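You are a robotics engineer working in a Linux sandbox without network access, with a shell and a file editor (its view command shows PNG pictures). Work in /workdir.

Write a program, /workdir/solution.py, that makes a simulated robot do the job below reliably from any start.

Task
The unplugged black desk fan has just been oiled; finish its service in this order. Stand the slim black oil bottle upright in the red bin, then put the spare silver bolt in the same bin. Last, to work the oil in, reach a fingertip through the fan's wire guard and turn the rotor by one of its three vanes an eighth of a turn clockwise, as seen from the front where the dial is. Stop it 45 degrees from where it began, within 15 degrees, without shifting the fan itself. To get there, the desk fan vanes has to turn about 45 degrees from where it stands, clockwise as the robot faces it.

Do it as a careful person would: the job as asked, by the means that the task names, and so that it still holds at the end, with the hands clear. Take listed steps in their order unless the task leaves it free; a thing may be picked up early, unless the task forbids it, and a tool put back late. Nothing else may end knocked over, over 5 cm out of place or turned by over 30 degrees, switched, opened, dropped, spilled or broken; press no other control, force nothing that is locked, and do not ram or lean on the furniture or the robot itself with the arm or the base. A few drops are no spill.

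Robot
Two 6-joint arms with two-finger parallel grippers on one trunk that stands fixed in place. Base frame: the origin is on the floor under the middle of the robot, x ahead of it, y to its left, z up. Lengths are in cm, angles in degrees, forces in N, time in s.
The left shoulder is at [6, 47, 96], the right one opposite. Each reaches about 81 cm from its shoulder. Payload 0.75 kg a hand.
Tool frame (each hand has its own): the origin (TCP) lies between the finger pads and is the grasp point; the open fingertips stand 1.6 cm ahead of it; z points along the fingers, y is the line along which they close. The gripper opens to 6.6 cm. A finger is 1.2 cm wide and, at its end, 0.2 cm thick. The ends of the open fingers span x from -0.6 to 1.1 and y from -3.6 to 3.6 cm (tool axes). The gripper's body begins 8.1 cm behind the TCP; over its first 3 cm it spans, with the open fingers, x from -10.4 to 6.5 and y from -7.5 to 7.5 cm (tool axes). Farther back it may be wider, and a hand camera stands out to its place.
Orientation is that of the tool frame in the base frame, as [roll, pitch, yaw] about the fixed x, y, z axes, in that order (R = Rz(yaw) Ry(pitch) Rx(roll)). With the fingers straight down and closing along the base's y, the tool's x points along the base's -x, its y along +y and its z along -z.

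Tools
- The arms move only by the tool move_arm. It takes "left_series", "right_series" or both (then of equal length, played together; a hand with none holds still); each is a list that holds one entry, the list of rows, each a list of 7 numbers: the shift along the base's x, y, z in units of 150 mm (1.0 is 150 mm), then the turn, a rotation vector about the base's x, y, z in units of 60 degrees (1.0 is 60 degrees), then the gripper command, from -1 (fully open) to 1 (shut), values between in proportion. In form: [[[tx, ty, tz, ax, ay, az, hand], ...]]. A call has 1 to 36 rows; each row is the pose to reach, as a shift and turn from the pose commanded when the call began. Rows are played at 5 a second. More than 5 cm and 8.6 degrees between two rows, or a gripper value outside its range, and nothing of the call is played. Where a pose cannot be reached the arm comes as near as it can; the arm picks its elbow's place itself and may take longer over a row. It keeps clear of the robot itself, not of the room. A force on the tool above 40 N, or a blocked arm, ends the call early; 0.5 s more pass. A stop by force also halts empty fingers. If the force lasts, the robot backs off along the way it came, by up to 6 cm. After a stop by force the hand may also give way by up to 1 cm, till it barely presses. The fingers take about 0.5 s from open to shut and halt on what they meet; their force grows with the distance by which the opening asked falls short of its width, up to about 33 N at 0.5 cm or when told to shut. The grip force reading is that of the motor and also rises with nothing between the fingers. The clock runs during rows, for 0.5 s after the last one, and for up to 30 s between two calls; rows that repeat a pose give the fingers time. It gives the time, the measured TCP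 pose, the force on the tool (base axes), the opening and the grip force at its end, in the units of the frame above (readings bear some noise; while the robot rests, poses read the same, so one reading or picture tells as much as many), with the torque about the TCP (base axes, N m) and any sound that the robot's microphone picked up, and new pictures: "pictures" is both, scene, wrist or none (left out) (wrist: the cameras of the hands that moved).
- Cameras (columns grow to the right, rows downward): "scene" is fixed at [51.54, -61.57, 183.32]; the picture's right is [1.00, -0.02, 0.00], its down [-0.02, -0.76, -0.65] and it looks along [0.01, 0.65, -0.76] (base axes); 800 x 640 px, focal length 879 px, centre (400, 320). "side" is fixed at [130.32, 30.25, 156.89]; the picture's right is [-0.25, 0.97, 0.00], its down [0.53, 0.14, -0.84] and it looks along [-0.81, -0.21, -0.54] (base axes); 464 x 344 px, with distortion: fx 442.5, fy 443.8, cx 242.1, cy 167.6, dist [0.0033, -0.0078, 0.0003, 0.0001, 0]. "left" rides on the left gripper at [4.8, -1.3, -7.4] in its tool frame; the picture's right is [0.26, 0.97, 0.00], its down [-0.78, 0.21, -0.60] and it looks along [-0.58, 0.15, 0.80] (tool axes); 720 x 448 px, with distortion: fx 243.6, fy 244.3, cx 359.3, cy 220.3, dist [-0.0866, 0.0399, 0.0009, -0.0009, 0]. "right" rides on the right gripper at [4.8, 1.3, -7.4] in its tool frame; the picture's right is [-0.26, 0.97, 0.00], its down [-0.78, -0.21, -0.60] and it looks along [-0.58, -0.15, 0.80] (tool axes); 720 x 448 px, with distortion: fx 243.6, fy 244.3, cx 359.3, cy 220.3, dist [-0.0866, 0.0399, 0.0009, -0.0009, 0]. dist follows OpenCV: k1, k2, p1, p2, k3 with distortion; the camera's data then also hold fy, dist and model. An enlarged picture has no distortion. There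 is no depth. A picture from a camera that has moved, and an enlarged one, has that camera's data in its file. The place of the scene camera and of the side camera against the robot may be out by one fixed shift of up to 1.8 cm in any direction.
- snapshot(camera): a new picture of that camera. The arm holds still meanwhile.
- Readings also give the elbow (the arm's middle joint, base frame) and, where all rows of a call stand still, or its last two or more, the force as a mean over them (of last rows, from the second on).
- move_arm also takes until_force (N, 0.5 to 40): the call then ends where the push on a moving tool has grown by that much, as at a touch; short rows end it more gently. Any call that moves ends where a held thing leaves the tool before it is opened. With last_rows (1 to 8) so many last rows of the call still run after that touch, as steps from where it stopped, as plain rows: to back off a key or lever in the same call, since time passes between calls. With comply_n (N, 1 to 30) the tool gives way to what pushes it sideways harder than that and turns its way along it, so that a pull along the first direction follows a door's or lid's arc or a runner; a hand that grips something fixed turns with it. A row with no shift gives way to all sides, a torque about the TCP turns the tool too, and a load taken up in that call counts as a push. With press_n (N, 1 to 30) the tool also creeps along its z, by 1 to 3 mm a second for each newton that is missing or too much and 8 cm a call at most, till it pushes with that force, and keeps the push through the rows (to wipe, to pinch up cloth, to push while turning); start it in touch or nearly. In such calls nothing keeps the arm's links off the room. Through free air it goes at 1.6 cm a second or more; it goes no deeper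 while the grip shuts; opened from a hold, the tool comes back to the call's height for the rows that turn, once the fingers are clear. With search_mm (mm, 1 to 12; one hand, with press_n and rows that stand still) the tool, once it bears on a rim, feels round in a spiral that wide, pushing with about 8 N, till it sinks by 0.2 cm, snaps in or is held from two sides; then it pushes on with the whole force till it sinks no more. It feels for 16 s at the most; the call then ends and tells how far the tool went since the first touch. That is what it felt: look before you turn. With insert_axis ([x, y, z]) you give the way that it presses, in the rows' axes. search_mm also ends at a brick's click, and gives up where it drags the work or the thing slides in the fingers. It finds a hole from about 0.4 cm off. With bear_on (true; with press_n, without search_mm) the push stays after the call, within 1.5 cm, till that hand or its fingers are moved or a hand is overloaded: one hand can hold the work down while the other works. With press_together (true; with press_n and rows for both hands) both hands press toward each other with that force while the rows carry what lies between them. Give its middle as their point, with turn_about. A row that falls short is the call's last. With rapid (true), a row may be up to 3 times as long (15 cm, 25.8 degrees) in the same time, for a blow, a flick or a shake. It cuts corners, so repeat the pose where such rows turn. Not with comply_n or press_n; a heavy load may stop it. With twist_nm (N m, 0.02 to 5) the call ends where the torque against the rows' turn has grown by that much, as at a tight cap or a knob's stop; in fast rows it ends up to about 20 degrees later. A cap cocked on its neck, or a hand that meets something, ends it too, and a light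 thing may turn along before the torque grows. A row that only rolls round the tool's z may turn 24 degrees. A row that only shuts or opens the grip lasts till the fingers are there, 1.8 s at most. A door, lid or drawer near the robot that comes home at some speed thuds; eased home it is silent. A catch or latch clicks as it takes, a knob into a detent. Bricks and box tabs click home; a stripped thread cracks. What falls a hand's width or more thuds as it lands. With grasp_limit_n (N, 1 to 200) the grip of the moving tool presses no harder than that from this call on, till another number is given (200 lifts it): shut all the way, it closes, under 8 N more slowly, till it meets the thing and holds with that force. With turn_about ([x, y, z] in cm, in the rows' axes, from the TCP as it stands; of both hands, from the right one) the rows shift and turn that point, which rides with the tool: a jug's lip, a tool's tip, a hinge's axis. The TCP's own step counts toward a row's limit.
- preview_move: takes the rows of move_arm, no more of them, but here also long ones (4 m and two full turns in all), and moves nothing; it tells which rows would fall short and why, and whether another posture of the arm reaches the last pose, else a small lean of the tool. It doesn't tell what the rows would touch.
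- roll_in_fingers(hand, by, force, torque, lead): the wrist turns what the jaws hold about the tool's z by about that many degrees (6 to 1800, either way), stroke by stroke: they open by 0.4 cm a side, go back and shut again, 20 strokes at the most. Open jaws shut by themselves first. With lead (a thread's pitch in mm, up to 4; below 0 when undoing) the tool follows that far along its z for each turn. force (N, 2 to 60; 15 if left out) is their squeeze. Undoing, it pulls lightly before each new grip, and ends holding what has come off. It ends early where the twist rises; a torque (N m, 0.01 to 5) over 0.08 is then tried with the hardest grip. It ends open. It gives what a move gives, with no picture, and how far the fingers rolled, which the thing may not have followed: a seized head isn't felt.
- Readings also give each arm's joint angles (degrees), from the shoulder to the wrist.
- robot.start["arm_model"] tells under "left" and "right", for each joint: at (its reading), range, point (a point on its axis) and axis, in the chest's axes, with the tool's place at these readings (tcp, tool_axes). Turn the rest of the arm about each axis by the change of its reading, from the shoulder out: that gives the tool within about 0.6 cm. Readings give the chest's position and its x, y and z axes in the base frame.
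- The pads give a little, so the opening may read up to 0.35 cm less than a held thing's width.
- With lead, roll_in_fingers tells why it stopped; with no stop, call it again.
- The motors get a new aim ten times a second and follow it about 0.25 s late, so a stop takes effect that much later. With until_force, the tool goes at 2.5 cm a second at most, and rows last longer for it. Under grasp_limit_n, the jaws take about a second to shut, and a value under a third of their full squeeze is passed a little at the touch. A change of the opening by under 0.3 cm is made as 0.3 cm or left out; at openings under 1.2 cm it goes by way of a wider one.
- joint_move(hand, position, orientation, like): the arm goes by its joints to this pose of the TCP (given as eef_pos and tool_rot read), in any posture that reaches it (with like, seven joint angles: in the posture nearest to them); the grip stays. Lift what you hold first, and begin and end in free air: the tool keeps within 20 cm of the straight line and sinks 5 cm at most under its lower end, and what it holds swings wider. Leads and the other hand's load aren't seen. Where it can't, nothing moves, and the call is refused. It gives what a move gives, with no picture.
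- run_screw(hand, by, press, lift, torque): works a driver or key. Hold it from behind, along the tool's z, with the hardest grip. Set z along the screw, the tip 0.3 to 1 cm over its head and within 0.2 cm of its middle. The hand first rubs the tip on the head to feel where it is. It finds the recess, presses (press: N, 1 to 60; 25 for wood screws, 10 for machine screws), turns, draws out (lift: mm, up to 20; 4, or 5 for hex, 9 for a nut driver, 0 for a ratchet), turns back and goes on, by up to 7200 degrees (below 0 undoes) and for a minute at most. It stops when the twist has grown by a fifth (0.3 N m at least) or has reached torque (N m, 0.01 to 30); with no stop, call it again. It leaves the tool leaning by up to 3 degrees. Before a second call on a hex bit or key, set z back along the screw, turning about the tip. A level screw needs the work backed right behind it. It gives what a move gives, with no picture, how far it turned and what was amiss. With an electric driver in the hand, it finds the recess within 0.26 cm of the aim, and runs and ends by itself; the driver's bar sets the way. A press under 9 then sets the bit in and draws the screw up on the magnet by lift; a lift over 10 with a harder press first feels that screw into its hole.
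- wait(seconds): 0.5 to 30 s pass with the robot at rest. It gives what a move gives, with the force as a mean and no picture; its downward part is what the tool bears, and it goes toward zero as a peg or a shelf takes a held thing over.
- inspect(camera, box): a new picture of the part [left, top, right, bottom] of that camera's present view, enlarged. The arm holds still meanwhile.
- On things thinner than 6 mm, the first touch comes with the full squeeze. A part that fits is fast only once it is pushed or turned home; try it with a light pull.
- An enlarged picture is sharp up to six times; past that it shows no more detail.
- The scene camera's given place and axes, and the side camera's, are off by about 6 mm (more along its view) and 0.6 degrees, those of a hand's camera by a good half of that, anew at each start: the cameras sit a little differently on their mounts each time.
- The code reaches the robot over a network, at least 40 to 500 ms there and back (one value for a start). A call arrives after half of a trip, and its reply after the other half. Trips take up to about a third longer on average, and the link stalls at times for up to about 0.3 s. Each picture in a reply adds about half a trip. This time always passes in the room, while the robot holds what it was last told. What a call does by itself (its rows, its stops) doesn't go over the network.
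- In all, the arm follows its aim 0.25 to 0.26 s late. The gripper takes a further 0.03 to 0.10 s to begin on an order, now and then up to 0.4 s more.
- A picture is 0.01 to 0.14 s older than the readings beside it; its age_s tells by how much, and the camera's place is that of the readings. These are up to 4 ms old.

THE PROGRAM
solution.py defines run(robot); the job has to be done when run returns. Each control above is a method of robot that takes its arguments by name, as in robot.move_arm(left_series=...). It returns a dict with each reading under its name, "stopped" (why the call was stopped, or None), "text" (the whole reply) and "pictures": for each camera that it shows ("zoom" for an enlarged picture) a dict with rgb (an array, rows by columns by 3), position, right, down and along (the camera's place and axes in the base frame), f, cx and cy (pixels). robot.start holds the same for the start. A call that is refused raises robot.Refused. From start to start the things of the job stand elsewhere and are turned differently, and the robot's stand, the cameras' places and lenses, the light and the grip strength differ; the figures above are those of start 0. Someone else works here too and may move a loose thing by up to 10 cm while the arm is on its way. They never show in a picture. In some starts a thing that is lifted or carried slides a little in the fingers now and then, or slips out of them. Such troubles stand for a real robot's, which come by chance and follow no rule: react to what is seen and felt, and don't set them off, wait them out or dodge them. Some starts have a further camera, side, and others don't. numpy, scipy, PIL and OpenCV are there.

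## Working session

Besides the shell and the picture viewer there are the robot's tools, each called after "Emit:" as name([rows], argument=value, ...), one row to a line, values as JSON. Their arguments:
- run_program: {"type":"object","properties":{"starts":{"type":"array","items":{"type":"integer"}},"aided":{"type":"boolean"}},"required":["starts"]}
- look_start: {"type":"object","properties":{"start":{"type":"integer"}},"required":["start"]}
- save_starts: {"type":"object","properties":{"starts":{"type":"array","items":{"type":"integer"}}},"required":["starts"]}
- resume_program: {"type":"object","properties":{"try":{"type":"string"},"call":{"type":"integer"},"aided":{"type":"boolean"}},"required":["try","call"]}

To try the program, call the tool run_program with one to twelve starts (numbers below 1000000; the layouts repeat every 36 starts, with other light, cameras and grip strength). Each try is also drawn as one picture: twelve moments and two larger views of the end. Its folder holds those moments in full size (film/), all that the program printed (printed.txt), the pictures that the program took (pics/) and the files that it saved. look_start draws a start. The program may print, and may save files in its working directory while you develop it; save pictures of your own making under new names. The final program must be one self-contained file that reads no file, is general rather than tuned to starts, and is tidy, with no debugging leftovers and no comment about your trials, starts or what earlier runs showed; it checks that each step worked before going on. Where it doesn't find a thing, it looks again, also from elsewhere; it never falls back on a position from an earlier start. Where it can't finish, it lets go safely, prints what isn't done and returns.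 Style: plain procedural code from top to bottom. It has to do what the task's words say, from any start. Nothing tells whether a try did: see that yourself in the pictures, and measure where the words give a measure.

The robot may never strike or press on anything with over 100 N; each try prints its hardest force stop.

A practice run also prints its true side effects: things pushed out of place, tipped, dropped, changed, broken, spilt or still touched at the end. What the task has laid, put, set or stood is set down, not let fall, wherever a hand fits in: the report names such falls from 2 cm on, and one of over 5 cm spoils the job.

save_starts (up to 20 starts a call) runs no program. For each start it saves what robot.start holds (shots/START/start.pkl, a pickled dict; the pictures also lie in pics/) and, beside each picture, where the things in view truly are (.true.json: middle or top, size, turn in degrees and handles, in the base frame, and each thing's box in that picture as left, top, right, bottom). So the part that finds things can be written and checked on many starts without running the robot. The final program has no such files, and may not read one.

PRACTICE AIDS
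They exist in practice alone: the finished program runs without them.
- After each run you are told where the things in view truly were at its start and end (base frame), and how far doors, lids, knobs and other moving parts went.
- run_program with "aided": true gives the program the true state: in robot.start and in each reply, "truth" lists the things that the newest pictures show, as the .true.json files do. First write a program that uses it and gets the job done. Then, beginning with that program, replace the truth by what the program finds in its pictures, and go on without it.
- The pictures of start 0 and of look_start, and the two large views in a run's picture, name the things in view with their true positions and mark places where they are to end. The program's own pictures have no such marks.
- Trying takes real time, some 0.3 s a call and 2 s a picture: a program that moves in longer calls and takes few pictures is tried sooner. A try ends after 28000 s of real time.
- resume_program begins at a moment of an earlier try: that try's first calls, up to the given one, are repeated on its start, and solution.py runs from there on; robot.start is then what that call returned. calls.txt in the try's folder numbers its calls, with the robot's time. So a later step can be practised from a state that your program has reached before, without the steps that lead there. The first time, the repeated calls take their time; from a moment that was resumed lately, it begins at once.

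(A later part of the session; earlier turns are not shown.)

```bash
cd /workdir && ls && ls src dev runs | head -100 && cat mk.sh
```

```text
__pycache__
dev
mk.sh
mont.py
old
ov.py
pics
runs
shots
solution.py
src
start0
tr.py
v
dev:
b1.py
b2.py
b3.py
e1.py
e10.py
e11.py
e12.py
e2.py
e3.py
e4.py
e5.py
e6.py
e7.py
e8.py
e9.py
ed.py
env.py
ev.py
f4.py
f5.py
fake.py
fan1.py
fan2.py
fan3.py
fanX.pkl
fanX3.pkl
fing.pkl
fing1.py
fing2.py
g1.py
g2.py
k1.py
k2.py
k3.py
k4.py
k5.py
k6.py
k7.py
l1.py
l2.py
l3.py
lay.py
lib0.py
look.py
look2.py
models.py
p1.py
p2.py
plot.py
q1.py
q2.py
q3.py
s1.py
s2.py
s3.py
shape.py
sv.py
t1.py
t2.py
t3.py
t4.py
t5.py
t6.py
t7.py
t8.py
trace.py
tri.py
vane1.py
vis0.py
x13.py
x14.py
x15.py
x16.py
x17.py
xlib.py

runs:
002_start1
003_start1
004_start1
005_start1
006_start12
007_start12
008_start12
009_start12
010_start12
011_start12
012_start12
013_start12
014_start12
015_start12
016_start0
016_start13
016_start3
016_start5
017_start0
018_start0
019_start0
019_start3
#!/bin/bash
# builds solution.py; with an argument, appends that dev file
cd /workdir; cat src/[a-z]_*.py $@ > solution.py; python3 -m py_compile solution.py && wc -l solution.py
```

```bash
cd /workdir && cat src/a_geom.py src/b_arm.py src/c_cam.py src/d_fan.py
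```

```text
"""Finish the service of the desk fan: bottle into the bin, bolt into the bin, rotor turned by 45 degrees.

Lengths are in cm and angles in degrees. A pose is a pair (position, rotation matrix).
"""
import cv2
import numpy as np
from scipy.optimize import least_squares
from scipy.spatial.transform import Rotation

X, Y, Z = np.eye(3)
OPEN = 6.6


class Trouble(Exception):
    """A step cannot be finished."""


# ---------------------------------------------------------------- geometry

def norm(v):
    return np.linalg.norm(v, axis=-1)


def unit(v):
    v = np.asarray(v, float)
    return v / norm(v)[..., None]


def sind(a):
    return np.sin(np.radians(a))


def cosd(a):
    return np.cos(np.radians(a))


def angle(y, x):
    return np.degrees(np.arctan2(y, x))


def wrap(a, period=360):
    return (a + period / 2) % period - period / 2


def turn(vector):
    """Rotation matrices of rotation vectors."""
    vector = np.asarray(vector, float)
    return Rotation.from_rotvec(vector.reshape(-1, 3), degrees=True).as_matrix().reshape(*vector.shape, 3)


def about(axis, a):
    return turn(np.multiply.outer(a, axis))


def turn_vector(R):
    return Rotation.from_matrix(R).as_rotvec(degrees=True)


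def heading(a):
    return np.stack([cosd(a), sind(a), 0 * np.asarray(a)], -1)


def segment(a, b, count):
    """Points along a straight edge, and its direction at each."""
    a, b = np.array(a, float), np.array(b, float)
    return a + (np.arange(count)[:, None] + 0.5) / count * (b - a), np.tile(unit(b - a), (count, 1))


def joined(parts):
    return [np.concatenate(column) for column in zip(*parts)]


def placed(points, p, R):
    """Points of a thing's own frame at one or many poses."""
    return points @ np.swapaxes(R, -1, -2) + p[..., None, :]


def raised(pose, up):
    return pose[0] + np.multiply.outer(up, Z + 0 * pose[0]), pose[1]


def search(cost, middle, span, count, rounds=40, promise=None):
    """Parameters within 'span' of 'middle' that have the least cost, and that cost (differential evolution).
    With a quick measure of 'promise', it begins from the best of ten times as many guesses."""
    random = np.random.default_rng(0)
    low, high = np.subtract(middle, span), np.add(middle, span)
    x = random.uniform(low, high, (10 * count if promise else count, len(low)))
    if promise:
        x = x[np.argsort(-np.concatenate([promise(x[k:k + 10000]) for k in range(0, len(x), 10000)]))[:count]]
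    x[0] = middle
    costs = np.concatenate([cost(x[k:k + 1000]) for k in range(0, count, 1000)])
    for _ in range(rounds):
        order = np.argsort(costs)[:100]
        x, costs = x[order], costs[order]
        leader, a, b = (x[random.integers(top, size=len(x))] for top in (15, len(x), len(x)))
        trial = np.clip(x + random.uniform(0.3, 0.9, (len(x), 1)) * (leader - x + a - b), low, high)
        trial_costs = cost(trial)
        better = trial_costs < costs
        x[better], costs[better] = trial[better], trial_costs[better]
    return x[np.argmin(costs)], costs.min()


# ---------------------------------------------------------------- arms

def make_arm(start, hand):
    """An arm's dimensions and its state. 'offset' and 'shift' make the readings of its joints and of its place true;
    'lag' is how far each joint rests from its aim after rising and after falling."""
    model = start["arm_model"][hand]
    point = np.array(model["point"])
    upper = point[3] - point[1]
    sign = np.sign(model["axis"][0][2])
    signs = np.array([sign, 1, 1, sign, 1, sign])
    arm = dict(hand=hand, shoulder=point[1] + start["chest position"], upper=norm(upper),
               fore=norm(point[5] - point[3]), tool=norm(model["tcp"] - point[5]),
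               crank=angle(np.hypot(*upper[:2]) * np.sign(upper[0]), upper[2]) - model["at"][1],
               limits=np.sort(np.delete(model["range"], 2, 0) * signs[:, None]).T,
               offset=np.zeros(6), shift=np.zeros(3),
               lag=np.array([[-0.16, 0, 0.2, -0.2, 0.05, -0.22], [0.16, 2.3, 1.25, 0.2, 0.55, 0.22]]),
               way=np.zeros(6), opening=start[hand + "_width"])
    take_reading(arm, start)
    arm["aim"] = arm["q"]
    return arm


def take_reading(arm, reply):
    p, rotation, joints, arm["width"] = (reply[arm["hand"] + key] for key in ("_eef_pos", "_tool_rot", "_joint angles", "_width"))
    R = Rotation.from_euler("xyz", rotation, degrees=True).as_matrix()
    arm["q"] = inverse(arm, p + arm["shift"], R, 1 if joints[5] > 0 else -1) + arm["offset"]
    arm["pose"] = linkage(arm, arm["q"])[2:]


def linkage(arm, q):
    """Elbow, wrist, tool point and tool rotation at joint angles q."""
    waist = about(Z, q[..., 0])
    fore = waist @ about(Y, q[..., 1] + q[..., 2])
    elbow = arm["shoulder"] + arm["upper"] * (waist @ about(Y, q[..., 1] + arm["crank"]))[..., 2]
    wrist = elbow + arm["fore"] * fore[..., 2]
    R = fore @ about(Z, q[..., 3]) @ about(Y, q[..., 4]) @ about(Z, q[..., 5])
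    return elbow, wrist, wrist + arm["tool"] * R[..., 2], R


def inverse(arm, p, R, branch=1):
    """Joint angles for tool poses, elbow up. Beyond reach the elbow comes out bent the wrong way."""
    d = p - arm["tool"] * R[..., 2] - arm["shoulder"]
    a, b = arm["upper"], arm["fore"]
    short = ((a + b) ** 2 - norm(d) ** 2) / (2 * a * b)
    bend = np.sign(short) * np.degrees(np.arccos(np.maximum(1 - np.abs(short), -1)))
    waist = angle(d[..., 1], d[..., 0])
    lean = angle(norm(d[..., :2]), d[..., 2]) - angle(b * sind(bend), a + b * cosd(bend))
    W = np.swapaxes(about(Z, waist) @ about(Y, lean + bend), -1, -2) @ R
    return np.stack([waist, lean - arm["crank"], bend + arm["crank"],
                     angle(branch * W[..., 1, 2], branch * W[..., 0, 2]),
                     branch * np.degrees(np.arccos(np.clip(W[..., 2, 2], -1, 1))),
                     angle(branch * W[..., 2, 1], -branch * W[..., 2, 0])], -1)


def joint_margin(arm, q):
    """Degrees left to the joint limits, to a straight elbow and to a straight wrist."""
    q = q - arm["offset"]
    to_limit = np.minimum(q - arm["limits"][0], arm["limits"][1] - q).min(-1) - 4
    return np.minimum(to_limit, np.minimum(q[..., 2] - arm["crank"] - 26, q[..., 4] - 10))


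def grip_command(arm):
    return float(np.clip(1 - 2 * arm["opening"] / OPEN, -1, 1))


def play(robot, arm, path, opening=None, hold=0, learn=0.7, ease=False):
    """Run through a list of joint angles, aiming past each joint's dead band so that the tool gets there."""
    hand, before = arm["hand"], arm["q"]
    arm["opening"] = arm["opening"] if opening is None else opening
    aims, way, last = [arm["aim"]], np.zeros(6), arm["q"]
    lag = arm["lag"].mean(0) if ease else arm["q"] - arm["aim"]
    for q in path:
        moves = np.abs(q - last) > 0.04
        way = np.where(moves, np.sign(q - last), way)
        lag = np.where(way > 0, arm["lag"][0], np.where(way < 0, arm["lag"][1], lag))
        last = np.where(moves, q, last)
        _, _, p, R = linkage(arm, np.array([aims[-1], last - lag]))
        count = int(max(norm(p[1] - p[0]) / 4, norm(turn_vector(R[1] @ R[0].T)) / 7.5)) + 1
        aims += list(np.linspace(aims[-1], last - lag, count + 1)[1:])
    aims += [aims[-1]] * hold
    for first in range(0, len(aims) - 1, 36):
        _, _, p, R = linkage(arm, np.array(aims[first:first + 37]) - arm["offset"])
        rows = np.column_stack([(p[1:] - p[0]) / 15, turn_vector(R[1:] @ R[0].T) / 60, [grip_command(arm)] * (len(p) - 1)])
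        reply = robot.move_arm(**{hand + "_series": [rows.tolist()]})
        take_reading(arm, reply)
        if reply["stopped"] or "out of reach" in reply["text"]:
            arm["aim"], arm["way"] = arm["q"] - arm["lag"].mean(0), np.zeros(6)
            return False
    arm["aim"] = aims[-1]
    miss = np.clip(arm["q"] - last, -1.5, 1.5) * np.abs(way)
    reversed_nearby = (way * arm["way"] < 0) & (np.abs(arm["q"] - before).max() < 6)
    arm["lag"] += learn * miss * [(way > 0) | ~reversed_nearby, (way < 0) | ~reversed_nearby]
    arm["lag"][1] = np.maximum(arm["lag"][1], arm["lag"][0] + 0.1)
    arm["way"] = np.where(way != 0, way, arm["way"])
    return True


def straight(arm, start, goal, step):
    """Joint angles along the straight way between two tool poses."""
    shift, swing = goal[0] - start[0], turn_vector(goal[1] @ start[1].T)
    count = int(max(norm(shift) / step, norm(swing) / (2.5 * step))) + 1
    share = np.arange(1, count + 1)[:, None] / count
    return inverse(arm, start[0] + share * shift, turn(share * swing) @ start[1])


def move(robot, arm, goal, step=2.0, **options):
    """Go straight to a tool pose. Friction alone can cause a stop by force, so the move is taken up once more."""
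    return any(play(robot, arm, straight(arm, arm["pose"], goal, step), **options) for _ in range(2))


# ---------------------------------------------------------------- cameras and edge fitting

AXES = ("right", "down", "along")
BINS = 12


def project(picture, points):
    d = np.asarray(points, float) - picture["position"]
    depth = np.maximum(d @ picture["along"], 0.3)
    x, y = d @ picture["right"] / depth, d @ picture["down"] / depth
    k1, k2, p1, p2, _ = picture.get("dist", np.zeros(5))
    r = np.minimum(x * x + y * y, 4)
    radial = 1 + k1 * r + k2 * r * r
    x, y = x * radial + 2 * p1 * x * y + p2 * (r + 2 * x * x), y * radial + p1 * (r + 2 * y * y) + 2 * p2 * x * y
    return np.stack([picture["f"] * x + picture["cx"], picture.get("fy", picture["f"]) * y + picture["cy"]], -1)


def carried(camera, p, R):
    """The camera after its frame has been turned by R and shifted by p."""
    return {**camera, "position": R @ camera["position"] + p, **{k: R @ camera[k] for k in AXES}}


def edge_maps(rgb, mask):
    """Edge strength, freed of contrast, in one map for each direction."""
    image = cv2.GaussianBlur(np.sqrt(rgb.astype(np.float32) + 4), (0, 0), 0.7)
    gx, gy = cv2.Sobel(image, -1, 1, 0) / 8, cv2.Sobel(image, -1, 0, 1) / 8
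    xx, yy, xy = (gx * gx).mean(2), (gy * gy).mean(2), (gx * gy).mean(2)
    energy = xx + yy + 1e-9
    strength = mask * energy / (cv2.GaussianBlur(energy, (0, 0), 2.5) + 4 * np.percentile(energy, 20) + 0.002)
    return [(strength * (0.5 + 0.5 * ((xx - yy) * cosd(a) + 2 * xy * sind(a)) / energy) ** 6).astype(np.float32)
            for a in np.arange(BINS) * 360 / BINS]


def edge_field(maps, blur):
    around = (2 * int(3 * blur + 4) + 1,) * 2
    field = np.array([cv2.GaussianBlur(m, (0, 0), blur) - 0.6 * cv2.blur(m, around) for m in maps])
    field[:, [0, -1]] = 0
    return field * np.float32(np.hypot(blur, 1))


def edge_response(field, pixels, normals):
    height = field.shape[1]
    layer = np.round(angle(normals[..., 1], normals[..., 0]) * BINS / 180) % BINS
    u, v = pixels[..., 0] - 0.5, np.clip(pixels[..., 1] - 0.5, 0, height - 1) + layer * height
    return cv2.remap(field.reshape(BINS * height, -1), u.astype(np.float32), v.astype(np.float32), cv2.INTER_LINEAR)


def edge_pixels(picture, points, tangents):
    pixels = project(picture, points)
    along = unit(project(picture, points + 0.01 * tangents) - pixels + 1e-12)
    return pixels, along[..., ::-1] * [-1, 1]


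def fit_edges(picture, model, spread, blurs, starts=100, mask=1):
    """Parameters, near zero by 'spread', that lay model(parameters) = (points, tangents, weights) on the edges."""
    spread, size = np.array(spread, float), len(spread)
    trials = np.random.default_rng(0).normal(size=(starts, size))
    trials[0] = best = np.zeros(size)
    maps = edge_maps(picture["rgb"], mask)
    for blur in blurs:
        field = edge_field(maps, blur)
        points, tangents, weights = model(best * spread)
        pixels, normals = edge_pixels(picture, points, tangents)
        slope = np.stack([100 * (project(picture, model((best + 0.01 * e) * spread)[0]) - pixels)
                          for e in np.eye(size)], -1)
        across = np.einsum("pk,pkn->pn", normals, slope)
        products = (across[:, :, None] * across[:, None]).reshape(len(points), -1)
        prior = weights.sum() / 300
        for _ in range(10):
            places = pixels + ((trials - best) @ slope.reshape(-1, size).T).reshape(len(trials), -1, 2)
            here, ahead, behind = [weights * edge_response(field, places + k * normals, normals) for k in (0, 0.5, -0.5)]
            curvature = ((np.maximum(here, 0) + 0.03 * weights) @ products).reshape(-1, size, size) / (blur * blur + 1)
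            pull = (ahead - behind) @ across - prior * trials
            trials = trials + np.linalg.solve(curvature + prior * np.eye(size), pull[..., None])[..., 0]
        scores = here.sum(1) - 0.5 * prior * (trials ** 2).sum(1)
        trials = trials[np.argsort(-scores)[:max(3, len(trials) // 3)]]
        best = trials[0]
    return best * spread, scores.max() / weights.sum()


# ---------------------------------------------------------------- hand cameras

FINGER_EDGES = [((0.86, 0, 1.62), (-0.11, 0, 1.6), 12), ((0.86, 0.18, 1.62), (1.72, 2.08, -2.7), 30),
                ((-0.11, -0.02, 1.6), (-2.4, 0.62, -4.68), 30), ((0.24, 0.17, -0.13), (-1.69, 0.7, -5.52), 15),
                ((-1.69, 0.7, -5.52), (0.29, 0.73, -5.51), 10), ((0.24, 0.17, -0.13), (0.82, 0.49, -3.2), 10)]
FINGER_HULLS = [[(1, -0.2, 1.8), (-0.3, -0.2, 1.8), (1, 0.3, 1.8), (-2.8, 0.4, -5.5), (2.1, 2.7, -3.7),
                 (2.1, 0.5, -3.7), (-2, 3, -5.5)],
                [(2.1, 2.7, -3.7), (2.1, 0.5, -3.7), (3.3, 0.6, -4.6), (3.3, 3, -4.6), (3.3, 0.6, -6), (2.5, 3, -6),
                 (-2.8, 0.4, -5.5), (-2, 3, -6)]]


def find_mount(arm, picture):
    """Find the hand camera's true place on the tool from the fingers in its picture."""
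    p, R = arm["pose"]
    camera = carried(picture, -R.T @ p, R.T)
    points, tangents = joined([segment(*edge) for edge in FINGER_EDGES])
    points = points + Y * arm["width"] / 2
    points, tangents = [np.r_[v, v * [1, -1, 1]] for v in (points, tangents)]
    eye = camera["position"]

    def model(x):
        return (points - eye) @ turn(x[:3]).T + eye + x[3:], tangents, np.ones(len(points))

    x, _ = fit_edges(camera, model, [0.35, 0.35, 0.35, 0.4, 0.3, 0.45], (8, 4, 2, 1))
    back = turn(-x[:3])
    arm["mount"] = {"position": eye - back @ x[3:], **{k: back @ camera[k] for k in AXES}}


def tool_view(arm, picture):
    """A hand camera's picture with its true place on the tool, and a mask of what the fingers leave free."""
    view = {**picture, **arm["mount"], "free": np.ones(picture["rgb"].shape[:2], np.uint8)}
    for hull in FINGER_HULLS:
        for side in (-1, 1):
            outline = project(view, (hull + Y * arm["width"] / 2) * [1, side, 1])
            cv2.fillConvexPoly(view["free"], cv2.convexHull(outline.astype(np.int32)), 0)
    return view


def take_picture(robot, arm):
    """Let the arm settle and take a picture with its camera, in the tool frame."""
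    reply = robot.move_arm(**{arm["hand"] + "_series": [[[0] * 6 + [grip_command(arm)]]]}, pictures="wrist")
    take_reading(arm, reply)
    return tool_view(arm, reply["pictures"][arm["hand"]])


def look(robot, arm):
    view = take_picture(robot, arm)
    return carried(view, *arm["pose"])


# ---------------------------------------------------------------- the fan
# Its frame lies in the middle of the guard's rim, with x along the shaft, away from the dial.
# Angles round the shaft count anticlockwise from the right, as seen from the front.

WIRE_PITCH = 7.5


def outward(a):
    return np.stack([0 * np.asarray(a), -cosd(a), sind(a)], -1)


def guard_edges():
    """Badge, middle ring, rim and wires: points, tangents, facing, weights and half widths."""
    parts = []
    a = np.arange(0, 360, 2.5)
    for x, r, half, facing, weight in ((-4.38, 3.9, 0, (-1, 0), 1), (-3.76, 8.34, 0, (-1, 0.15), 2),
                                       (0, 13.06, 0.3, (-0.6, 1), 2)):
        parts.append((x * X + r * outward(a), outward(a + 90), unit(facing[0] * X + facing[1] * outward(a)),
                      np.full(len(a), weight), half * (-1) ** np.arange(len(a))))
    wire = [(-4.18, 4.1), (-3.67, 8.39), (-3.49, 9.77), (-3.14, 10.76), (-2.32, 11.72), (-1.46, 12.27), (-0.49, 12.6)]
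    a = np.arange(0, 360, WIRE_PITCH)
    for first, second, count in zip(wire, wire[1:], (4, 1, 1, 1, 1, 1)):
        for (x, r), (dx, dr) in zip(*segment(first, second, count)):
            parts.append((x * X + r * outward(a), dx * X + dr * outward(a), dx * outward(a) - dr * X,
                          np.full(len(a), 1.4 if count == 1 else 1), 0 * a))
    return joined(parts)


def fit_guard(view, fan, pivot, spread, blurs, starts):
    """The fan's pose in a picture, from a guess that is right to 'spread' (degrees about the pivot, cm)."""
    points, tangents, facing, weights, half = guard_edges()
    points, tangents = points @ fan[1].T + fan[0], tangents @ fan[1].T
    to_eye = unit(view["position"] - points)
    weights = weights * np.clip(((facing @ fan[1].T * to_eye).sum(1) + 0.05) / 0.3, 0, 1)
    points = points + half[:, None] * unit(np.cross(tangents, to_eye))
    middle = np.array(view["rgb"].shape[1::-1]) / 2
    seen = (weights > 0) & (np.abs(project(view, points) - middle) < middle + 20).all(1) & (to_eye @ view["along"] < -0.3)
    if seen.sum() < 30:
        return fan, 0
    points, tangents, weights = points[seen] - pivot, tangents[seen], weights[seen]

    def model(x):
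        return points @ turn(x[:3]).T + pivot + x[3:], tangents @ turn(x[:3]).T, weights

    x, score = fit_edges(view, model, np.repeat(spread, 3), blurs, starts, view.get("free", 1))
    return (turn(x[:3]) @ (fan[0] - pivot) + pivot + x[3:], turn(x[:3]) @ fan[1]), score


def find_guard(view, fan, pivot):
    """The same from a rough guess."""
    fan, _ = fit_guard(view, fan, pivot, (4, 2), (14, 9, 5, 3), 700)
    return fit_guard(view, fan, fan[0], (3, 0.7), (4, 2.5, 1.5, 1), 300)


def vane_angle(view, fan):
    """Where a vane's middle stands, from -60 to 60 degrees, and how much darker the vanes are than the gaps."""
    trials = np.arange(-60, 60.0)
    a, r = np.mgrid[-58:60:4, 6.5:10.6:1].reshape(2, -1)
    around = trials[:, None, None] + np.c_[[0, 120, 240]] + a
    points = np.clip(a / 17, -1.75, 1.75)[:, None] * X + r[:, None] * outward(around)
    dark = -np.log(cv2.blur(cv2.erode(view["rgb"].mean(2).astype(np.float32), np.ones((3, 3))), (3, 3)) + 15)
    dark[view["free"] == 0] = np.nan
    values = np.ma.masked_invalid(sample(dark, project(view, placed(points, *fan))))
    contrast = (values[..., np.abs(a) < 29].mean(2) - values[..., np.abs(a) > 29].mean(2)).mean(1).filled(0)
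    return trials[np.argmax(contrast)], contrast.max()
```

```bash
cd /workdir && cat src/e_things.py src/f_plan.py
```

```text
# ---------------------------------------------------------------- finding the things
# Bottle and bolt have their frames in their middles, with z toward cap and head.
# The frames of the bin and of the fan's foot lie on the table.

TABLE, TABLE_FRONT = 85.0, 48.5
BIN = np.array([5.7, 7.95, 5.9])
BIN_MOUTH = BIN * [(1, -1, 1), (1, 1, 1), (-1, 1, 1), (-1, -1, 1), (1, -1, 0.53), (-1, -1, 0.53)]
BIN_HULL = np.r_[BIN_MOUTH, BIN_MOUTH * (1, 1, 0)]
BOTTLE_HULL = np.concatenate([r * heading(np.arange(0, 360, 45)) + h * Z for h, r in ((-6.7, 2), (3.5, 2), (6.7, 1.1))])
LYING = about(Y, 90)


def turned_outline(profile, spacing):
    """Edges of a round thing that is seen from its x side: points, and the normals of the two faces at each."""
    parts = []
    for (h0, r0), (h1, r1) in zip(profile, profile[1:]):
        for a in (-90, 90):
            points, _ = segment(r0 * heading(a) + h0 * Z, r1 * heading(a) + h1 * Z, int((h1 - h0) / spacing + 0.5))
            parts.append((points, *(0 * points + heading(a + k) for k in (-45, 45))))
    for (h, r), end in ((profile[0], -Z), (profile[-1], Z)):
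        ring = heading(np.arange(0, 360, 360 / (2 * np.ceil(4 * r / spacing + 1))))
        parts.append((r * ring + h * Z, ring, 0 * ring + end))
    return joined(parts)


def bin_outline():
    """The same for the bin, whose last wall is lower."""
    corners = np.array([(1, -1, 0), (1, 1, 0), (-1, 1, 0), (-1, -1, 0)]) * BIN
    faces, parts = np.array([X, Y, -X, -Y]), []
    for k, height in enumerate((BIN[2], BIN[2], BIN[2], 3.15)):
        a, b = corners[k - 4], corners[k - 3]
        for first, second, other in ((a, b, -Z), (a + height * Z, b + height * Z, Z), (a, a + BIN[2] * Z, faces[k - 1])):
            points, _ = segment(first, second, int(norm(second - first) / 1.4))
            parts.append((points, 0 * points + faces[k], 0 * points + other))
    return joined(parts)


def bolt_outline():
    """The same for the parts of the bolt that shine: the ridge of the shank and the top of the head. Here x is up."""
    parts = []
    for first, second, count, normal in (((0.3, 0.36, -2.8), (0.3, 0.36, 2.1), 7, Y), ((0.3, 0, -2.9), (0.3, 0.2, -2.9), 2, -Z),
                                         ((0.85, 0.5, 2.35), (0.85, 0.5, 2.8), 2, Y), ((0.85, 0, 2.9), (0.85, 0.4, 2.9), 2, Z)):
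        points, _ = segment(first, second, count)
        parts += [(points * mirror, *(0 * points + normal * mirror + k * X for k in (-99, 99))) for mirror in (1, 1 - 2 * Y)]
    return joined(parts)


# For each thing: its outline, the colour inside, the colour that must not be outside, and how far off to probe.
SHAPES = {
    "bottle": (turned_outline([(-6.5, 1.75), (2.5, 1.75), (3.5, 1.55), (4.8, 0.93), (6.5, 0.93)], 0.7),
               "black", "black", (0.12, 0.35, 0.9)),
    "bolt": (bolt_outline(), "silver", "foreign", (0.15, 0.36)),
    "bolt in bin": (bolt_outline(), "light", "light", (0.15, 0.36)),
    "bin": (bin_outline(), "red", "red", (0.2, 0.6, 1.6)),
    "foot": (turned_outline([(0, 10.2), (0.8, 10.2)], 2.5), "black", "black", (0.2, 0.7, 2.0))}


def sample(image, pixels):
    """Values of an image at pixels; not a number outside it."""
    flat = (pixels.reshape(len(pixels), -1, 2) - 0.5).astype(np.float32)
    values = cv2.remap(image, flat, None, cv2.INTER_LINEAR, borderValue=[np.nan] * 4)
    return values.reshape(*pixels.shape[:-1], *image.shape[2:])


def colour_maps(view):
    """How black, red and silver each pixel is, judged against the colour of the table."""
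    if "colours" not in view:
        image = cv2.GaussianBlur(view["rgb"].astype(np.float32), (0, 0), 0.7)
        image[view.get("free", 1) == 0] = np.nan
        grid = np.mgrid[TABLE_FRONT:75:0.5, -45:35:0.5, TABLE:TABLE + 1].reshape(3, 1, -1).transpose(1, 2, 0)
        top = sample(image, project(view, grid))[0]
        top = top[top[:, 0] < 1.3 * top[:, 1]]
        bright = top[np.argsort(top[:, 1])][len(top) * 6 // 10:len(top) * 9 // 10]
        r, g, b = np.moveaxis(image / (np.median(bright, 0) if len(bright) else 150), -1, 0).astype(np.float32)
        red = np.clip(((r - g) / (r + g + 0.1) - 0.08) / 0.35, 0, 1)
        black = np.clip((1 - np.sqrt(np.maximum(r, g))) / 0.6, 0, 1) * (1 - 0.7 * red * red)
        silver = np.clip((np.minimum(r, b) - g) / 0.09, 0, 1) * np.clip(3 * g - 1, 0, 1)
        view["colours"] = dict(red=red, black=black, silver=silver, light=np.clip(2 * g - 0.6, 0, 1),
                               foreign=np.maximum(np.maximum(silver, red), 2 * black - 0.8))
    return view["colours"]


def outline_score(view, name, p, R):
    """For many poses, by how much the thing's colour is stronger inside its outline than outside, less a threshold."""
    (points, first, second), *colours, depths = SHAPES[name]
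    if name != "bin":
        side = unit(np.cross(R[..., 2], Z if "bolt" in name else view["position"] - p) + 1e-9)
        R = np.stack([np.cross(side, R[..., 2]), side, R[..., 2]], -1)
    eye = np.einsum("nk,nkj->nj", view["position"] - p, R)
    rim = (eye @ first.T - (points * first).sum(1)) * (eye @ second.T - (points * second).sum(1)) < 0
    share = rim / rim.sum(1, keepdims=True).clip(1)
    steps = np.multiply.outer(depths, unit(first + second))
    inside, outside = (sample(colour_maps(view)[colour], project(view, placed(probes.reshape(-1, 3), p, R)))
                       for colour, probes in zip(colours, (points - steps, points + steps)))
    contrast = (inside - outside).reshape(len(p), len(depths), -1)
    seen = (np.isfinite(contrast).mean(1) * share).sum(1)
    return (np.nan_to_num(contrast - 0.2).mean(1) * share).sum(1) - np.maximum(0.4 - seen, 0)


def fit_thing(view, name, pose, span, count):
    """The best pose within 'span' (x and y, z, turn about z, tilt) of a guess, and its score."""
    def poses(x):
        return pose[0] + x[:, :3], turn(x[:, [4, 5, 5]] * [1, 1, 0]) @ about(Z, x[:, 3]) @ pose[1]

    def cost(x):
        return (x / span) ** 2 @ [0.005, 0.005, 0.015, 0.005, 0.015, 0.015] - outline_score(view, name, *poses(x))

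    def shine(x):
        core = project(view, placed(np.outer([-2, 0, 2], Z), *poses(x)) + 0.3 * Z)
        return np.nan_to_num(sample(colour_maps(view)[SHAPES[name][1]], core)).sum(1)

    span = np.r_[np.broadcast_to(span[0], 2), span[1:], span[-1]]
    x, least = search(cost, np.zeros(6), span, count, promise=shine if "bolt" in name else None)
    return tuple(v[0] for v in poses(x[None])), -least


def covered(view, points):
    """The pixels inside the outline round some points."""
    hull = np.zeros(view["rgb"].shape[:2], np.uint8)
    return cv2.fillConvexPoly(hull, cv2.convexHull(project(view, points).astype(np.int32)), 1) > 0


def masked(view, hidden):
    return {**view, "colours": {k: np.where(hidden, np.float32("nan"), v) for k, v in colour_maps(view).items()}}


def levelled(name, pose):
    """The pose as it would be at rest on a level table, and how high its origin then lies."""
    R = pose[1]
    if name in RODS and R[2, 2] < 0.7:
        return (pose[0], about(Z, angle(R[1, 2], R[0, 2])) @ LYING), RODS[name]["radius"]
    return (pose[0], about(Z, angle(R[1, 0], R[0, 0]))), STANDING if name == "bottle" else 0


def in_bin(world, name):
    return {name, "bin"} <= set(world) and (np.abs((world[name][0] - world["bin"][0]) @ world["bin"][1]) < BIN)[:2].all()


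def refit(view, world, name, span, count=800):
    """Fit a thing again near where it is thought to be, leaving out what the bin's walls and the bottle hide."""
    pose, shape = levelled(name, world[name])[0], name
    if name in RODS and in_bin(world, name):
        mouth, whole = (covered(view, placed(corners, *world["bin"])) for corners in (BIN_MOUTH, BIN_HULL))
        view, shape = masked(view, ~mouth & (whole | (name == "bolt"))), "bolt in bin" if name == "bolt" else name
    if shape in ("bin", "bolt in bin") and "bottle" in world:
        view = masked(view, covered(view, placed(BOTTLE_HULL, *world["bottle"])))
    return fit_thing(view, shape, pose, span, count)


# ---------------------------------------------------------------- planning
# 'world' holds the pose of each thing that has been found. A 'hold' is a thing's middle and axis in the tool frame,
# and a 'load' is the name of a held thing with its hold.

RODS = {"bottle": dict(radius=1.75, half=5.2, grip=(0.3, 0, 0.2), along=(1.2, 0.6), opening=(5.2, 6.6), slope=50,
                       widths=(2.7, 3.9), rise=0, looks=(14, 6), easy=1.0),
        "bolt": dict(radius=0.85, half=2.2, grip=(0.32, 0, 0.85), along=(-0.3, 0.9), opening=(2.4, 3.4), slope=24,
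                     widths=(0.5, 2.1), rise=3, looks=(10, 4.5), easy=1.6)}
ABOVE, HOVER = 8.5, 2.5
LEFT_REACH = -33  # The heading along which the left hand comes into the bin; the bottle has to leave that way free.
STANDING = 6.5
BLOCKED = 5
FOOT_TO_RIM = np.array([-3.6, 0, 26.5])
OTHER_HAND = {"left": (35, -20, 121), "right": (36, 20, 124)}  # Where it rests while this one works.

# Balls (x, y, z, radius) that fill a finger, counted from its pad, and the rest of the hand.
FINGER_BALLS = np.array([(0.3, 0.2, 1.1, 0.5), (-0.35, 0.65, -0.5, 0.55), (0.7, 0.65, -0.5, 0.55), (-0.8, 1.2, -2.5, 0.9),
                         (0.8, 1.2, -2.5, 0.9), (-1.3, 1.8, -5, 1.3), (0.3, 1.8, -5, 1.3), (2, 1.8, -5, 1.3),
                         (0, 2, -7.5, 2.2), (0, 1.9, -10, 2.5)])
HAND_BALLS = np.array([(0, 0, -11, 4), (0, 0, -15, 3.6), (0, 0, -20, 3.6), (-5, 0, -12, 2), (-8.6, 0, -11.3, 3),
                       (5, 0, -8.3, 1.9)])


def box_distance(a, b):
    return np.hypot(np.maximum(a, 0), np.maximum(b, 0)) + np.minimum(np.maximum(a, b), 0)


def distance(name, pose, points):
    """How far points are from a thing; the foot stands for the whole fan."""
    x, y, z = np.moveaxis((points - pose[0]) @ pose[1], -1, 0)
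    if name == "bin":
        wall = box_distance(np.abs(x) - BIN[0] + 0.15, np.abs(y) - BIN[1] + 0.15)
        return box_distance(np.abs(wall) - 0.15, z - BIN[2])
    if name == "foot":
        guard = box_distance(np.abs(x - FOOT_TO_RIM[0]) - 1.5, np.hypot(y, z - FOOT_TO_RIM[2]) - 10.5) - 3
        columns = [box_distance(np.hypot(x - at, y) - r, z - h) for at, r, h in ((0, 10.3, 1.5), (-6.3, 3.5, 5.7), (6, 7, 34))]
        return np.min([guard] + columns, 0)
    return np.sqrt(x * x + y * y + np.maximum(np.abs(z) - RODS[name]["half"], 0) ** 2) - RODS[name]["radius"]


def tight(room):
    """Falls from 1 toward 0 as room grows, and is BLOCKED or more where next to none is left."""
    return np.where(room > 0.2, np.exp(-np.abs(room)), BLOCKED + 1 - room)


def strain(arm, world, q, opening, load=None, landing=False, care=1):
    """How near the arm, and its load, come to limits and things; more 'care' asks for more room."""
    elbow, wrist, p, R = linkage(arm, q)
    finger = FINGER_BALLS + [0, opening / 2, 0, 0]
    balls = np.r_[finger, finger * [1, -1, 1, 1], HAND_BALLS]
    centres = [placed(balls[:, :3], p, R), wrist[..., None, :] + np.c_[[0.2, 0.4, 0.65]] * (elbow - wrist)[..., None, :]]
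    radii, may_land = np.r_[balls[:, 3], 3.6, 3.6, 3], np.r_[balls[:, 2] > -1, 0, 0, 0]
    if load:
        rod, (middle, axis) = RODS[load["name"]], load["hold"]
        centres.append(placed(middle[..., None, :] + np.c_[np.linspace(-1, 1, 5)] * rod["half"] * axis[..., None, :], p, R))
        radii, may_land = np.r_[radii, [rod["radius"]] * 5], np.r_[may_land, [1] * 5]
    centres = np.concatenate(centres, -2)
    total = tight(joint_margin(arm, q) / 9)
    total += tight((centres[..., 2] - radii - TABLE + 4 * landing * may_land).min(-1) / 0.8 / care)
    total += tight((norm(centres - OTHER_HAND[arm["hand"]]) - 11 - radii).min(-1) / 0.7 / care)
    for name, scale in (("foot", 1.3), ("bin", 0.8), ("bottle", 0.9), ("bolt", 0.7)):
        if name in world:
            total += tight((distance(name, world[name], centres) - radii).min(-1) / scale / care)
    return total


def without(world, name):
    return {key: value for key, value in world.items() if key != name}


def apply(R, v):
    return (R @ v[..., None])[..., 0]


def aimed(arm, point, out, side, spin):
    """A tool rotation: leaning from straight down, away from the shoulder and sideways, then spun about the fingers."""
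    to_point = point - arm["shoulder"]
    lean = turn(np.stack([side, -out, 0 * out], -1))
    return about(Z, angle(to_point[..., 1], to_point[..., 0])) @ lean @ about(Y, 180) @ about(Z, spin)


def taking(arm, name, middle, axis, along, *aim):
    """The tool pose that closes the fingers squarely on a thing, 'along' from its middle, and the hold that gives."""
    R = aimed(arm, middle, *aim)
    closing = unit(np.cross(R[..., 2], axis) + 1e-9)
    closing = closing * np.where((closing * R[..., 1]).sum(-1, keepdims=True) < 0, -1, 1)
    R = np.stack([np.cross(closing, R[..., 2]), closing, R[..., 2]], -1)
    held_axis = apply(np.swapaxes(R, -1, -2), axis)
    hold = RODS[name]["grip"] - along[..., None] * held_axis, held_axis
    return (middle - apply(R, hold[0]), R), hold


def leaving(arm, world, name, hold, in_bin, u, v, gap, *aim):
    """The tool pose that leaves a thing at (u, v) in the bin or on the table; its middle and axis, and its fall to rest."""
    p, frame = (world["bin"][0] + 0.3 * Z, world["bin"][1]) if in_bin else (TABLE * Z, np.eye(3))
    point, up = p + np.stack([u, v, 0 * u], -1) @ frame.T, frame[:, 2]
    R = aimed(arm, point, *aim)
    axis = apply(R, hold[1])
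    if name == "bottle":
        R = turn(unit(np.cross(axis, up) + 1e-9) * np.degrees(np.arccos((axis @ up).clip(-1, 1)))[..., None]) @ R
        axis, rest, fall = 0 * axis + up, STANDING, 0 * gap
    else:
        rest, fall = RODS[name]["radius"], gap + 2.3 * np.abs(axis @ up)
    middle = point + (rest + fall)[..., None] * up
    return (middle - apply(R, hold[0]), R), middle, axis, fall


def backed(name, pose, far):
    """A tool pose on the way to or from a thing: along the fingers for the bottle, steeply for the bolt."""
    return pose[0] + np.multiply.outer(far, unit(RODS[name]["rise"] * Z - pose[1][..., 2])), pose[1]


def station_cost(arm, world, name, pose, hold, takes):
    """How tight it is to take a thing or leave it at a tool pose, and to come and go with it and without."""
    R, rod = pose[1], RODS[name]
    empty = inverse(arm, *backed(name, pose, [0, 2.5, 5, 8, 12]))
    laden = inverse(arm, *raised(pose, [0, HOVER, 5.5, ABOVE]))
    cost = np.r_[strain(arm, world, empty, rod["opening"][takes], landing=True),
                 strain(arm, world, laden, rod["widths"][1], dict(name=name, hold=hold), landing=True)].max(0)
    if takes:
        slope = np.degrees(np.arccos(-R[..., 2, 2].clip(-1, 1)))
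        cost += 2.5 * R[..., 2, 1] ** 2 + 0.1 * (slope / rod["slope"]) ** 3 + tight((0.95 - np.abs(hold[1][:, 2])) / 0.03)
        cost += tight((hold[1][:, 2] < 0.3) * 9.0) * (name == "bottle")
    return cost


def plan_carry(arm, world, name, partner=None, hold=None):
    """Choose a hold, unless one is given, and a spot: in the bin, or on the table where the partner arm can take over."""
    others, rod = without(world, name), RODS[name]
    grip = [rod["along"], (30, 50), (0, 50), (0, 180)]
    spot = [(0, 4.2), (0, 6.4), (1.4, 1.4)] if partner is None else [(TABLE_FRONT + 8, 5), (0, 18), (0, 0)]
    middle, span = np.array(grip + spot + grip[1:] + grip).T

    def cost(x):
        total, held = 0, hold
        if hold is None:
            pose, held = taking(arm, name, world[name][0], world[name][1][:, 2], *x.T[:4])
            total += station_cost(arm, others, name, pose, held, True) + 0.02 * (x[:, 0] - rod["along"][0]) ** 2
        pose, place, axis, fall = leaving(arm, world, name, held, partner is None, *x.T[4:10])
        total += station_cost(arm, others, name, pose, held, False) + 0.25 * fall ** 2 + 0.1 * x[:, 6]
        if partner is not None:
            if name == "bolt":
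                place, axis = place - fall[:, None] * Z, unit(axis * [1, 1, 0] + 1e-9)
            total += station_cost(partner, others, name, *taking(partner, name, place, axis, *x.T[10:]), True)
            total += 0.5 * tight((place[:, 0] - TABLE_FRONT - 2.5) / 1.5) + 0.15 * fall ** 2
        elif name == "bottle":
            entry = inverse(arm, *raised(leaving(arm, world, name, held, True, *0 * x.T[4:7], *x.T[7:10])[0], [HOVER, ABOVE]))
            total += 0.5 * strain(arm, others, entry, rod["widths"][1], dict(name=name, hold=held)).max(0)
            beyond = (place - world["bin"][0]) @ heading(LEFT_REACH)
            total += 0.4 - 0.1 * norm(x[:, 4:6]) - 0.03 * beyond + 0.12 * np.exp(-beyond / 1.6)
        return total

    x, least = search(cost, middle, span, 4000, 70)
    return dict(arm=arm, partner=partner, x=x, cost=least)


def roomy(arm, world, q, load):
    """The cost of a place in free air. An empty hand is to stay high, a load low and over the table, the bottle upright."""
    cost = strain(arm, world, q, max(arm["width"], arm["opening"]), load, care=2.5)
    p, R = linkage(arm, q)[2:]
    if load is None:
        return cost + 0.1 * np.maximum(TABLE + 17 - p[..., 2], 0)
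    middle, axis = p + R @ load["hold"][0], R @ load["hold"][1]
    cost += 0.2 * np.maximum(TABLE_FRONT + 4 - middle[..., 0], 0) + 0.05 * (middle[..., 2] - TABLE)
    return cost + 2 * (1 - axis[..., 2]) * (load["name"] == "bottle")


def plan_way(arm, world, goal, load):
    """Joint angles along a bowed way to the goal."""
    share = np.linspace(0, 1, 25)[1:, None, None]

    def path(bow):
        return arm["q"] + share * (goal - arm["q"]) + 4 * share * (1 - share) * bow

    def cost(bow):
        return roomy(arm, world, path(bow), load).mean(0) + 1e-4 * (bow ** 2).sum(1)

    return path(search(cost, np.zeros(6), np.minimum(np.abs(goal - arm["q"]).max(), [25, 30, 30, 40, 40, 40]), 200, 15)[0])[:, 0]
```

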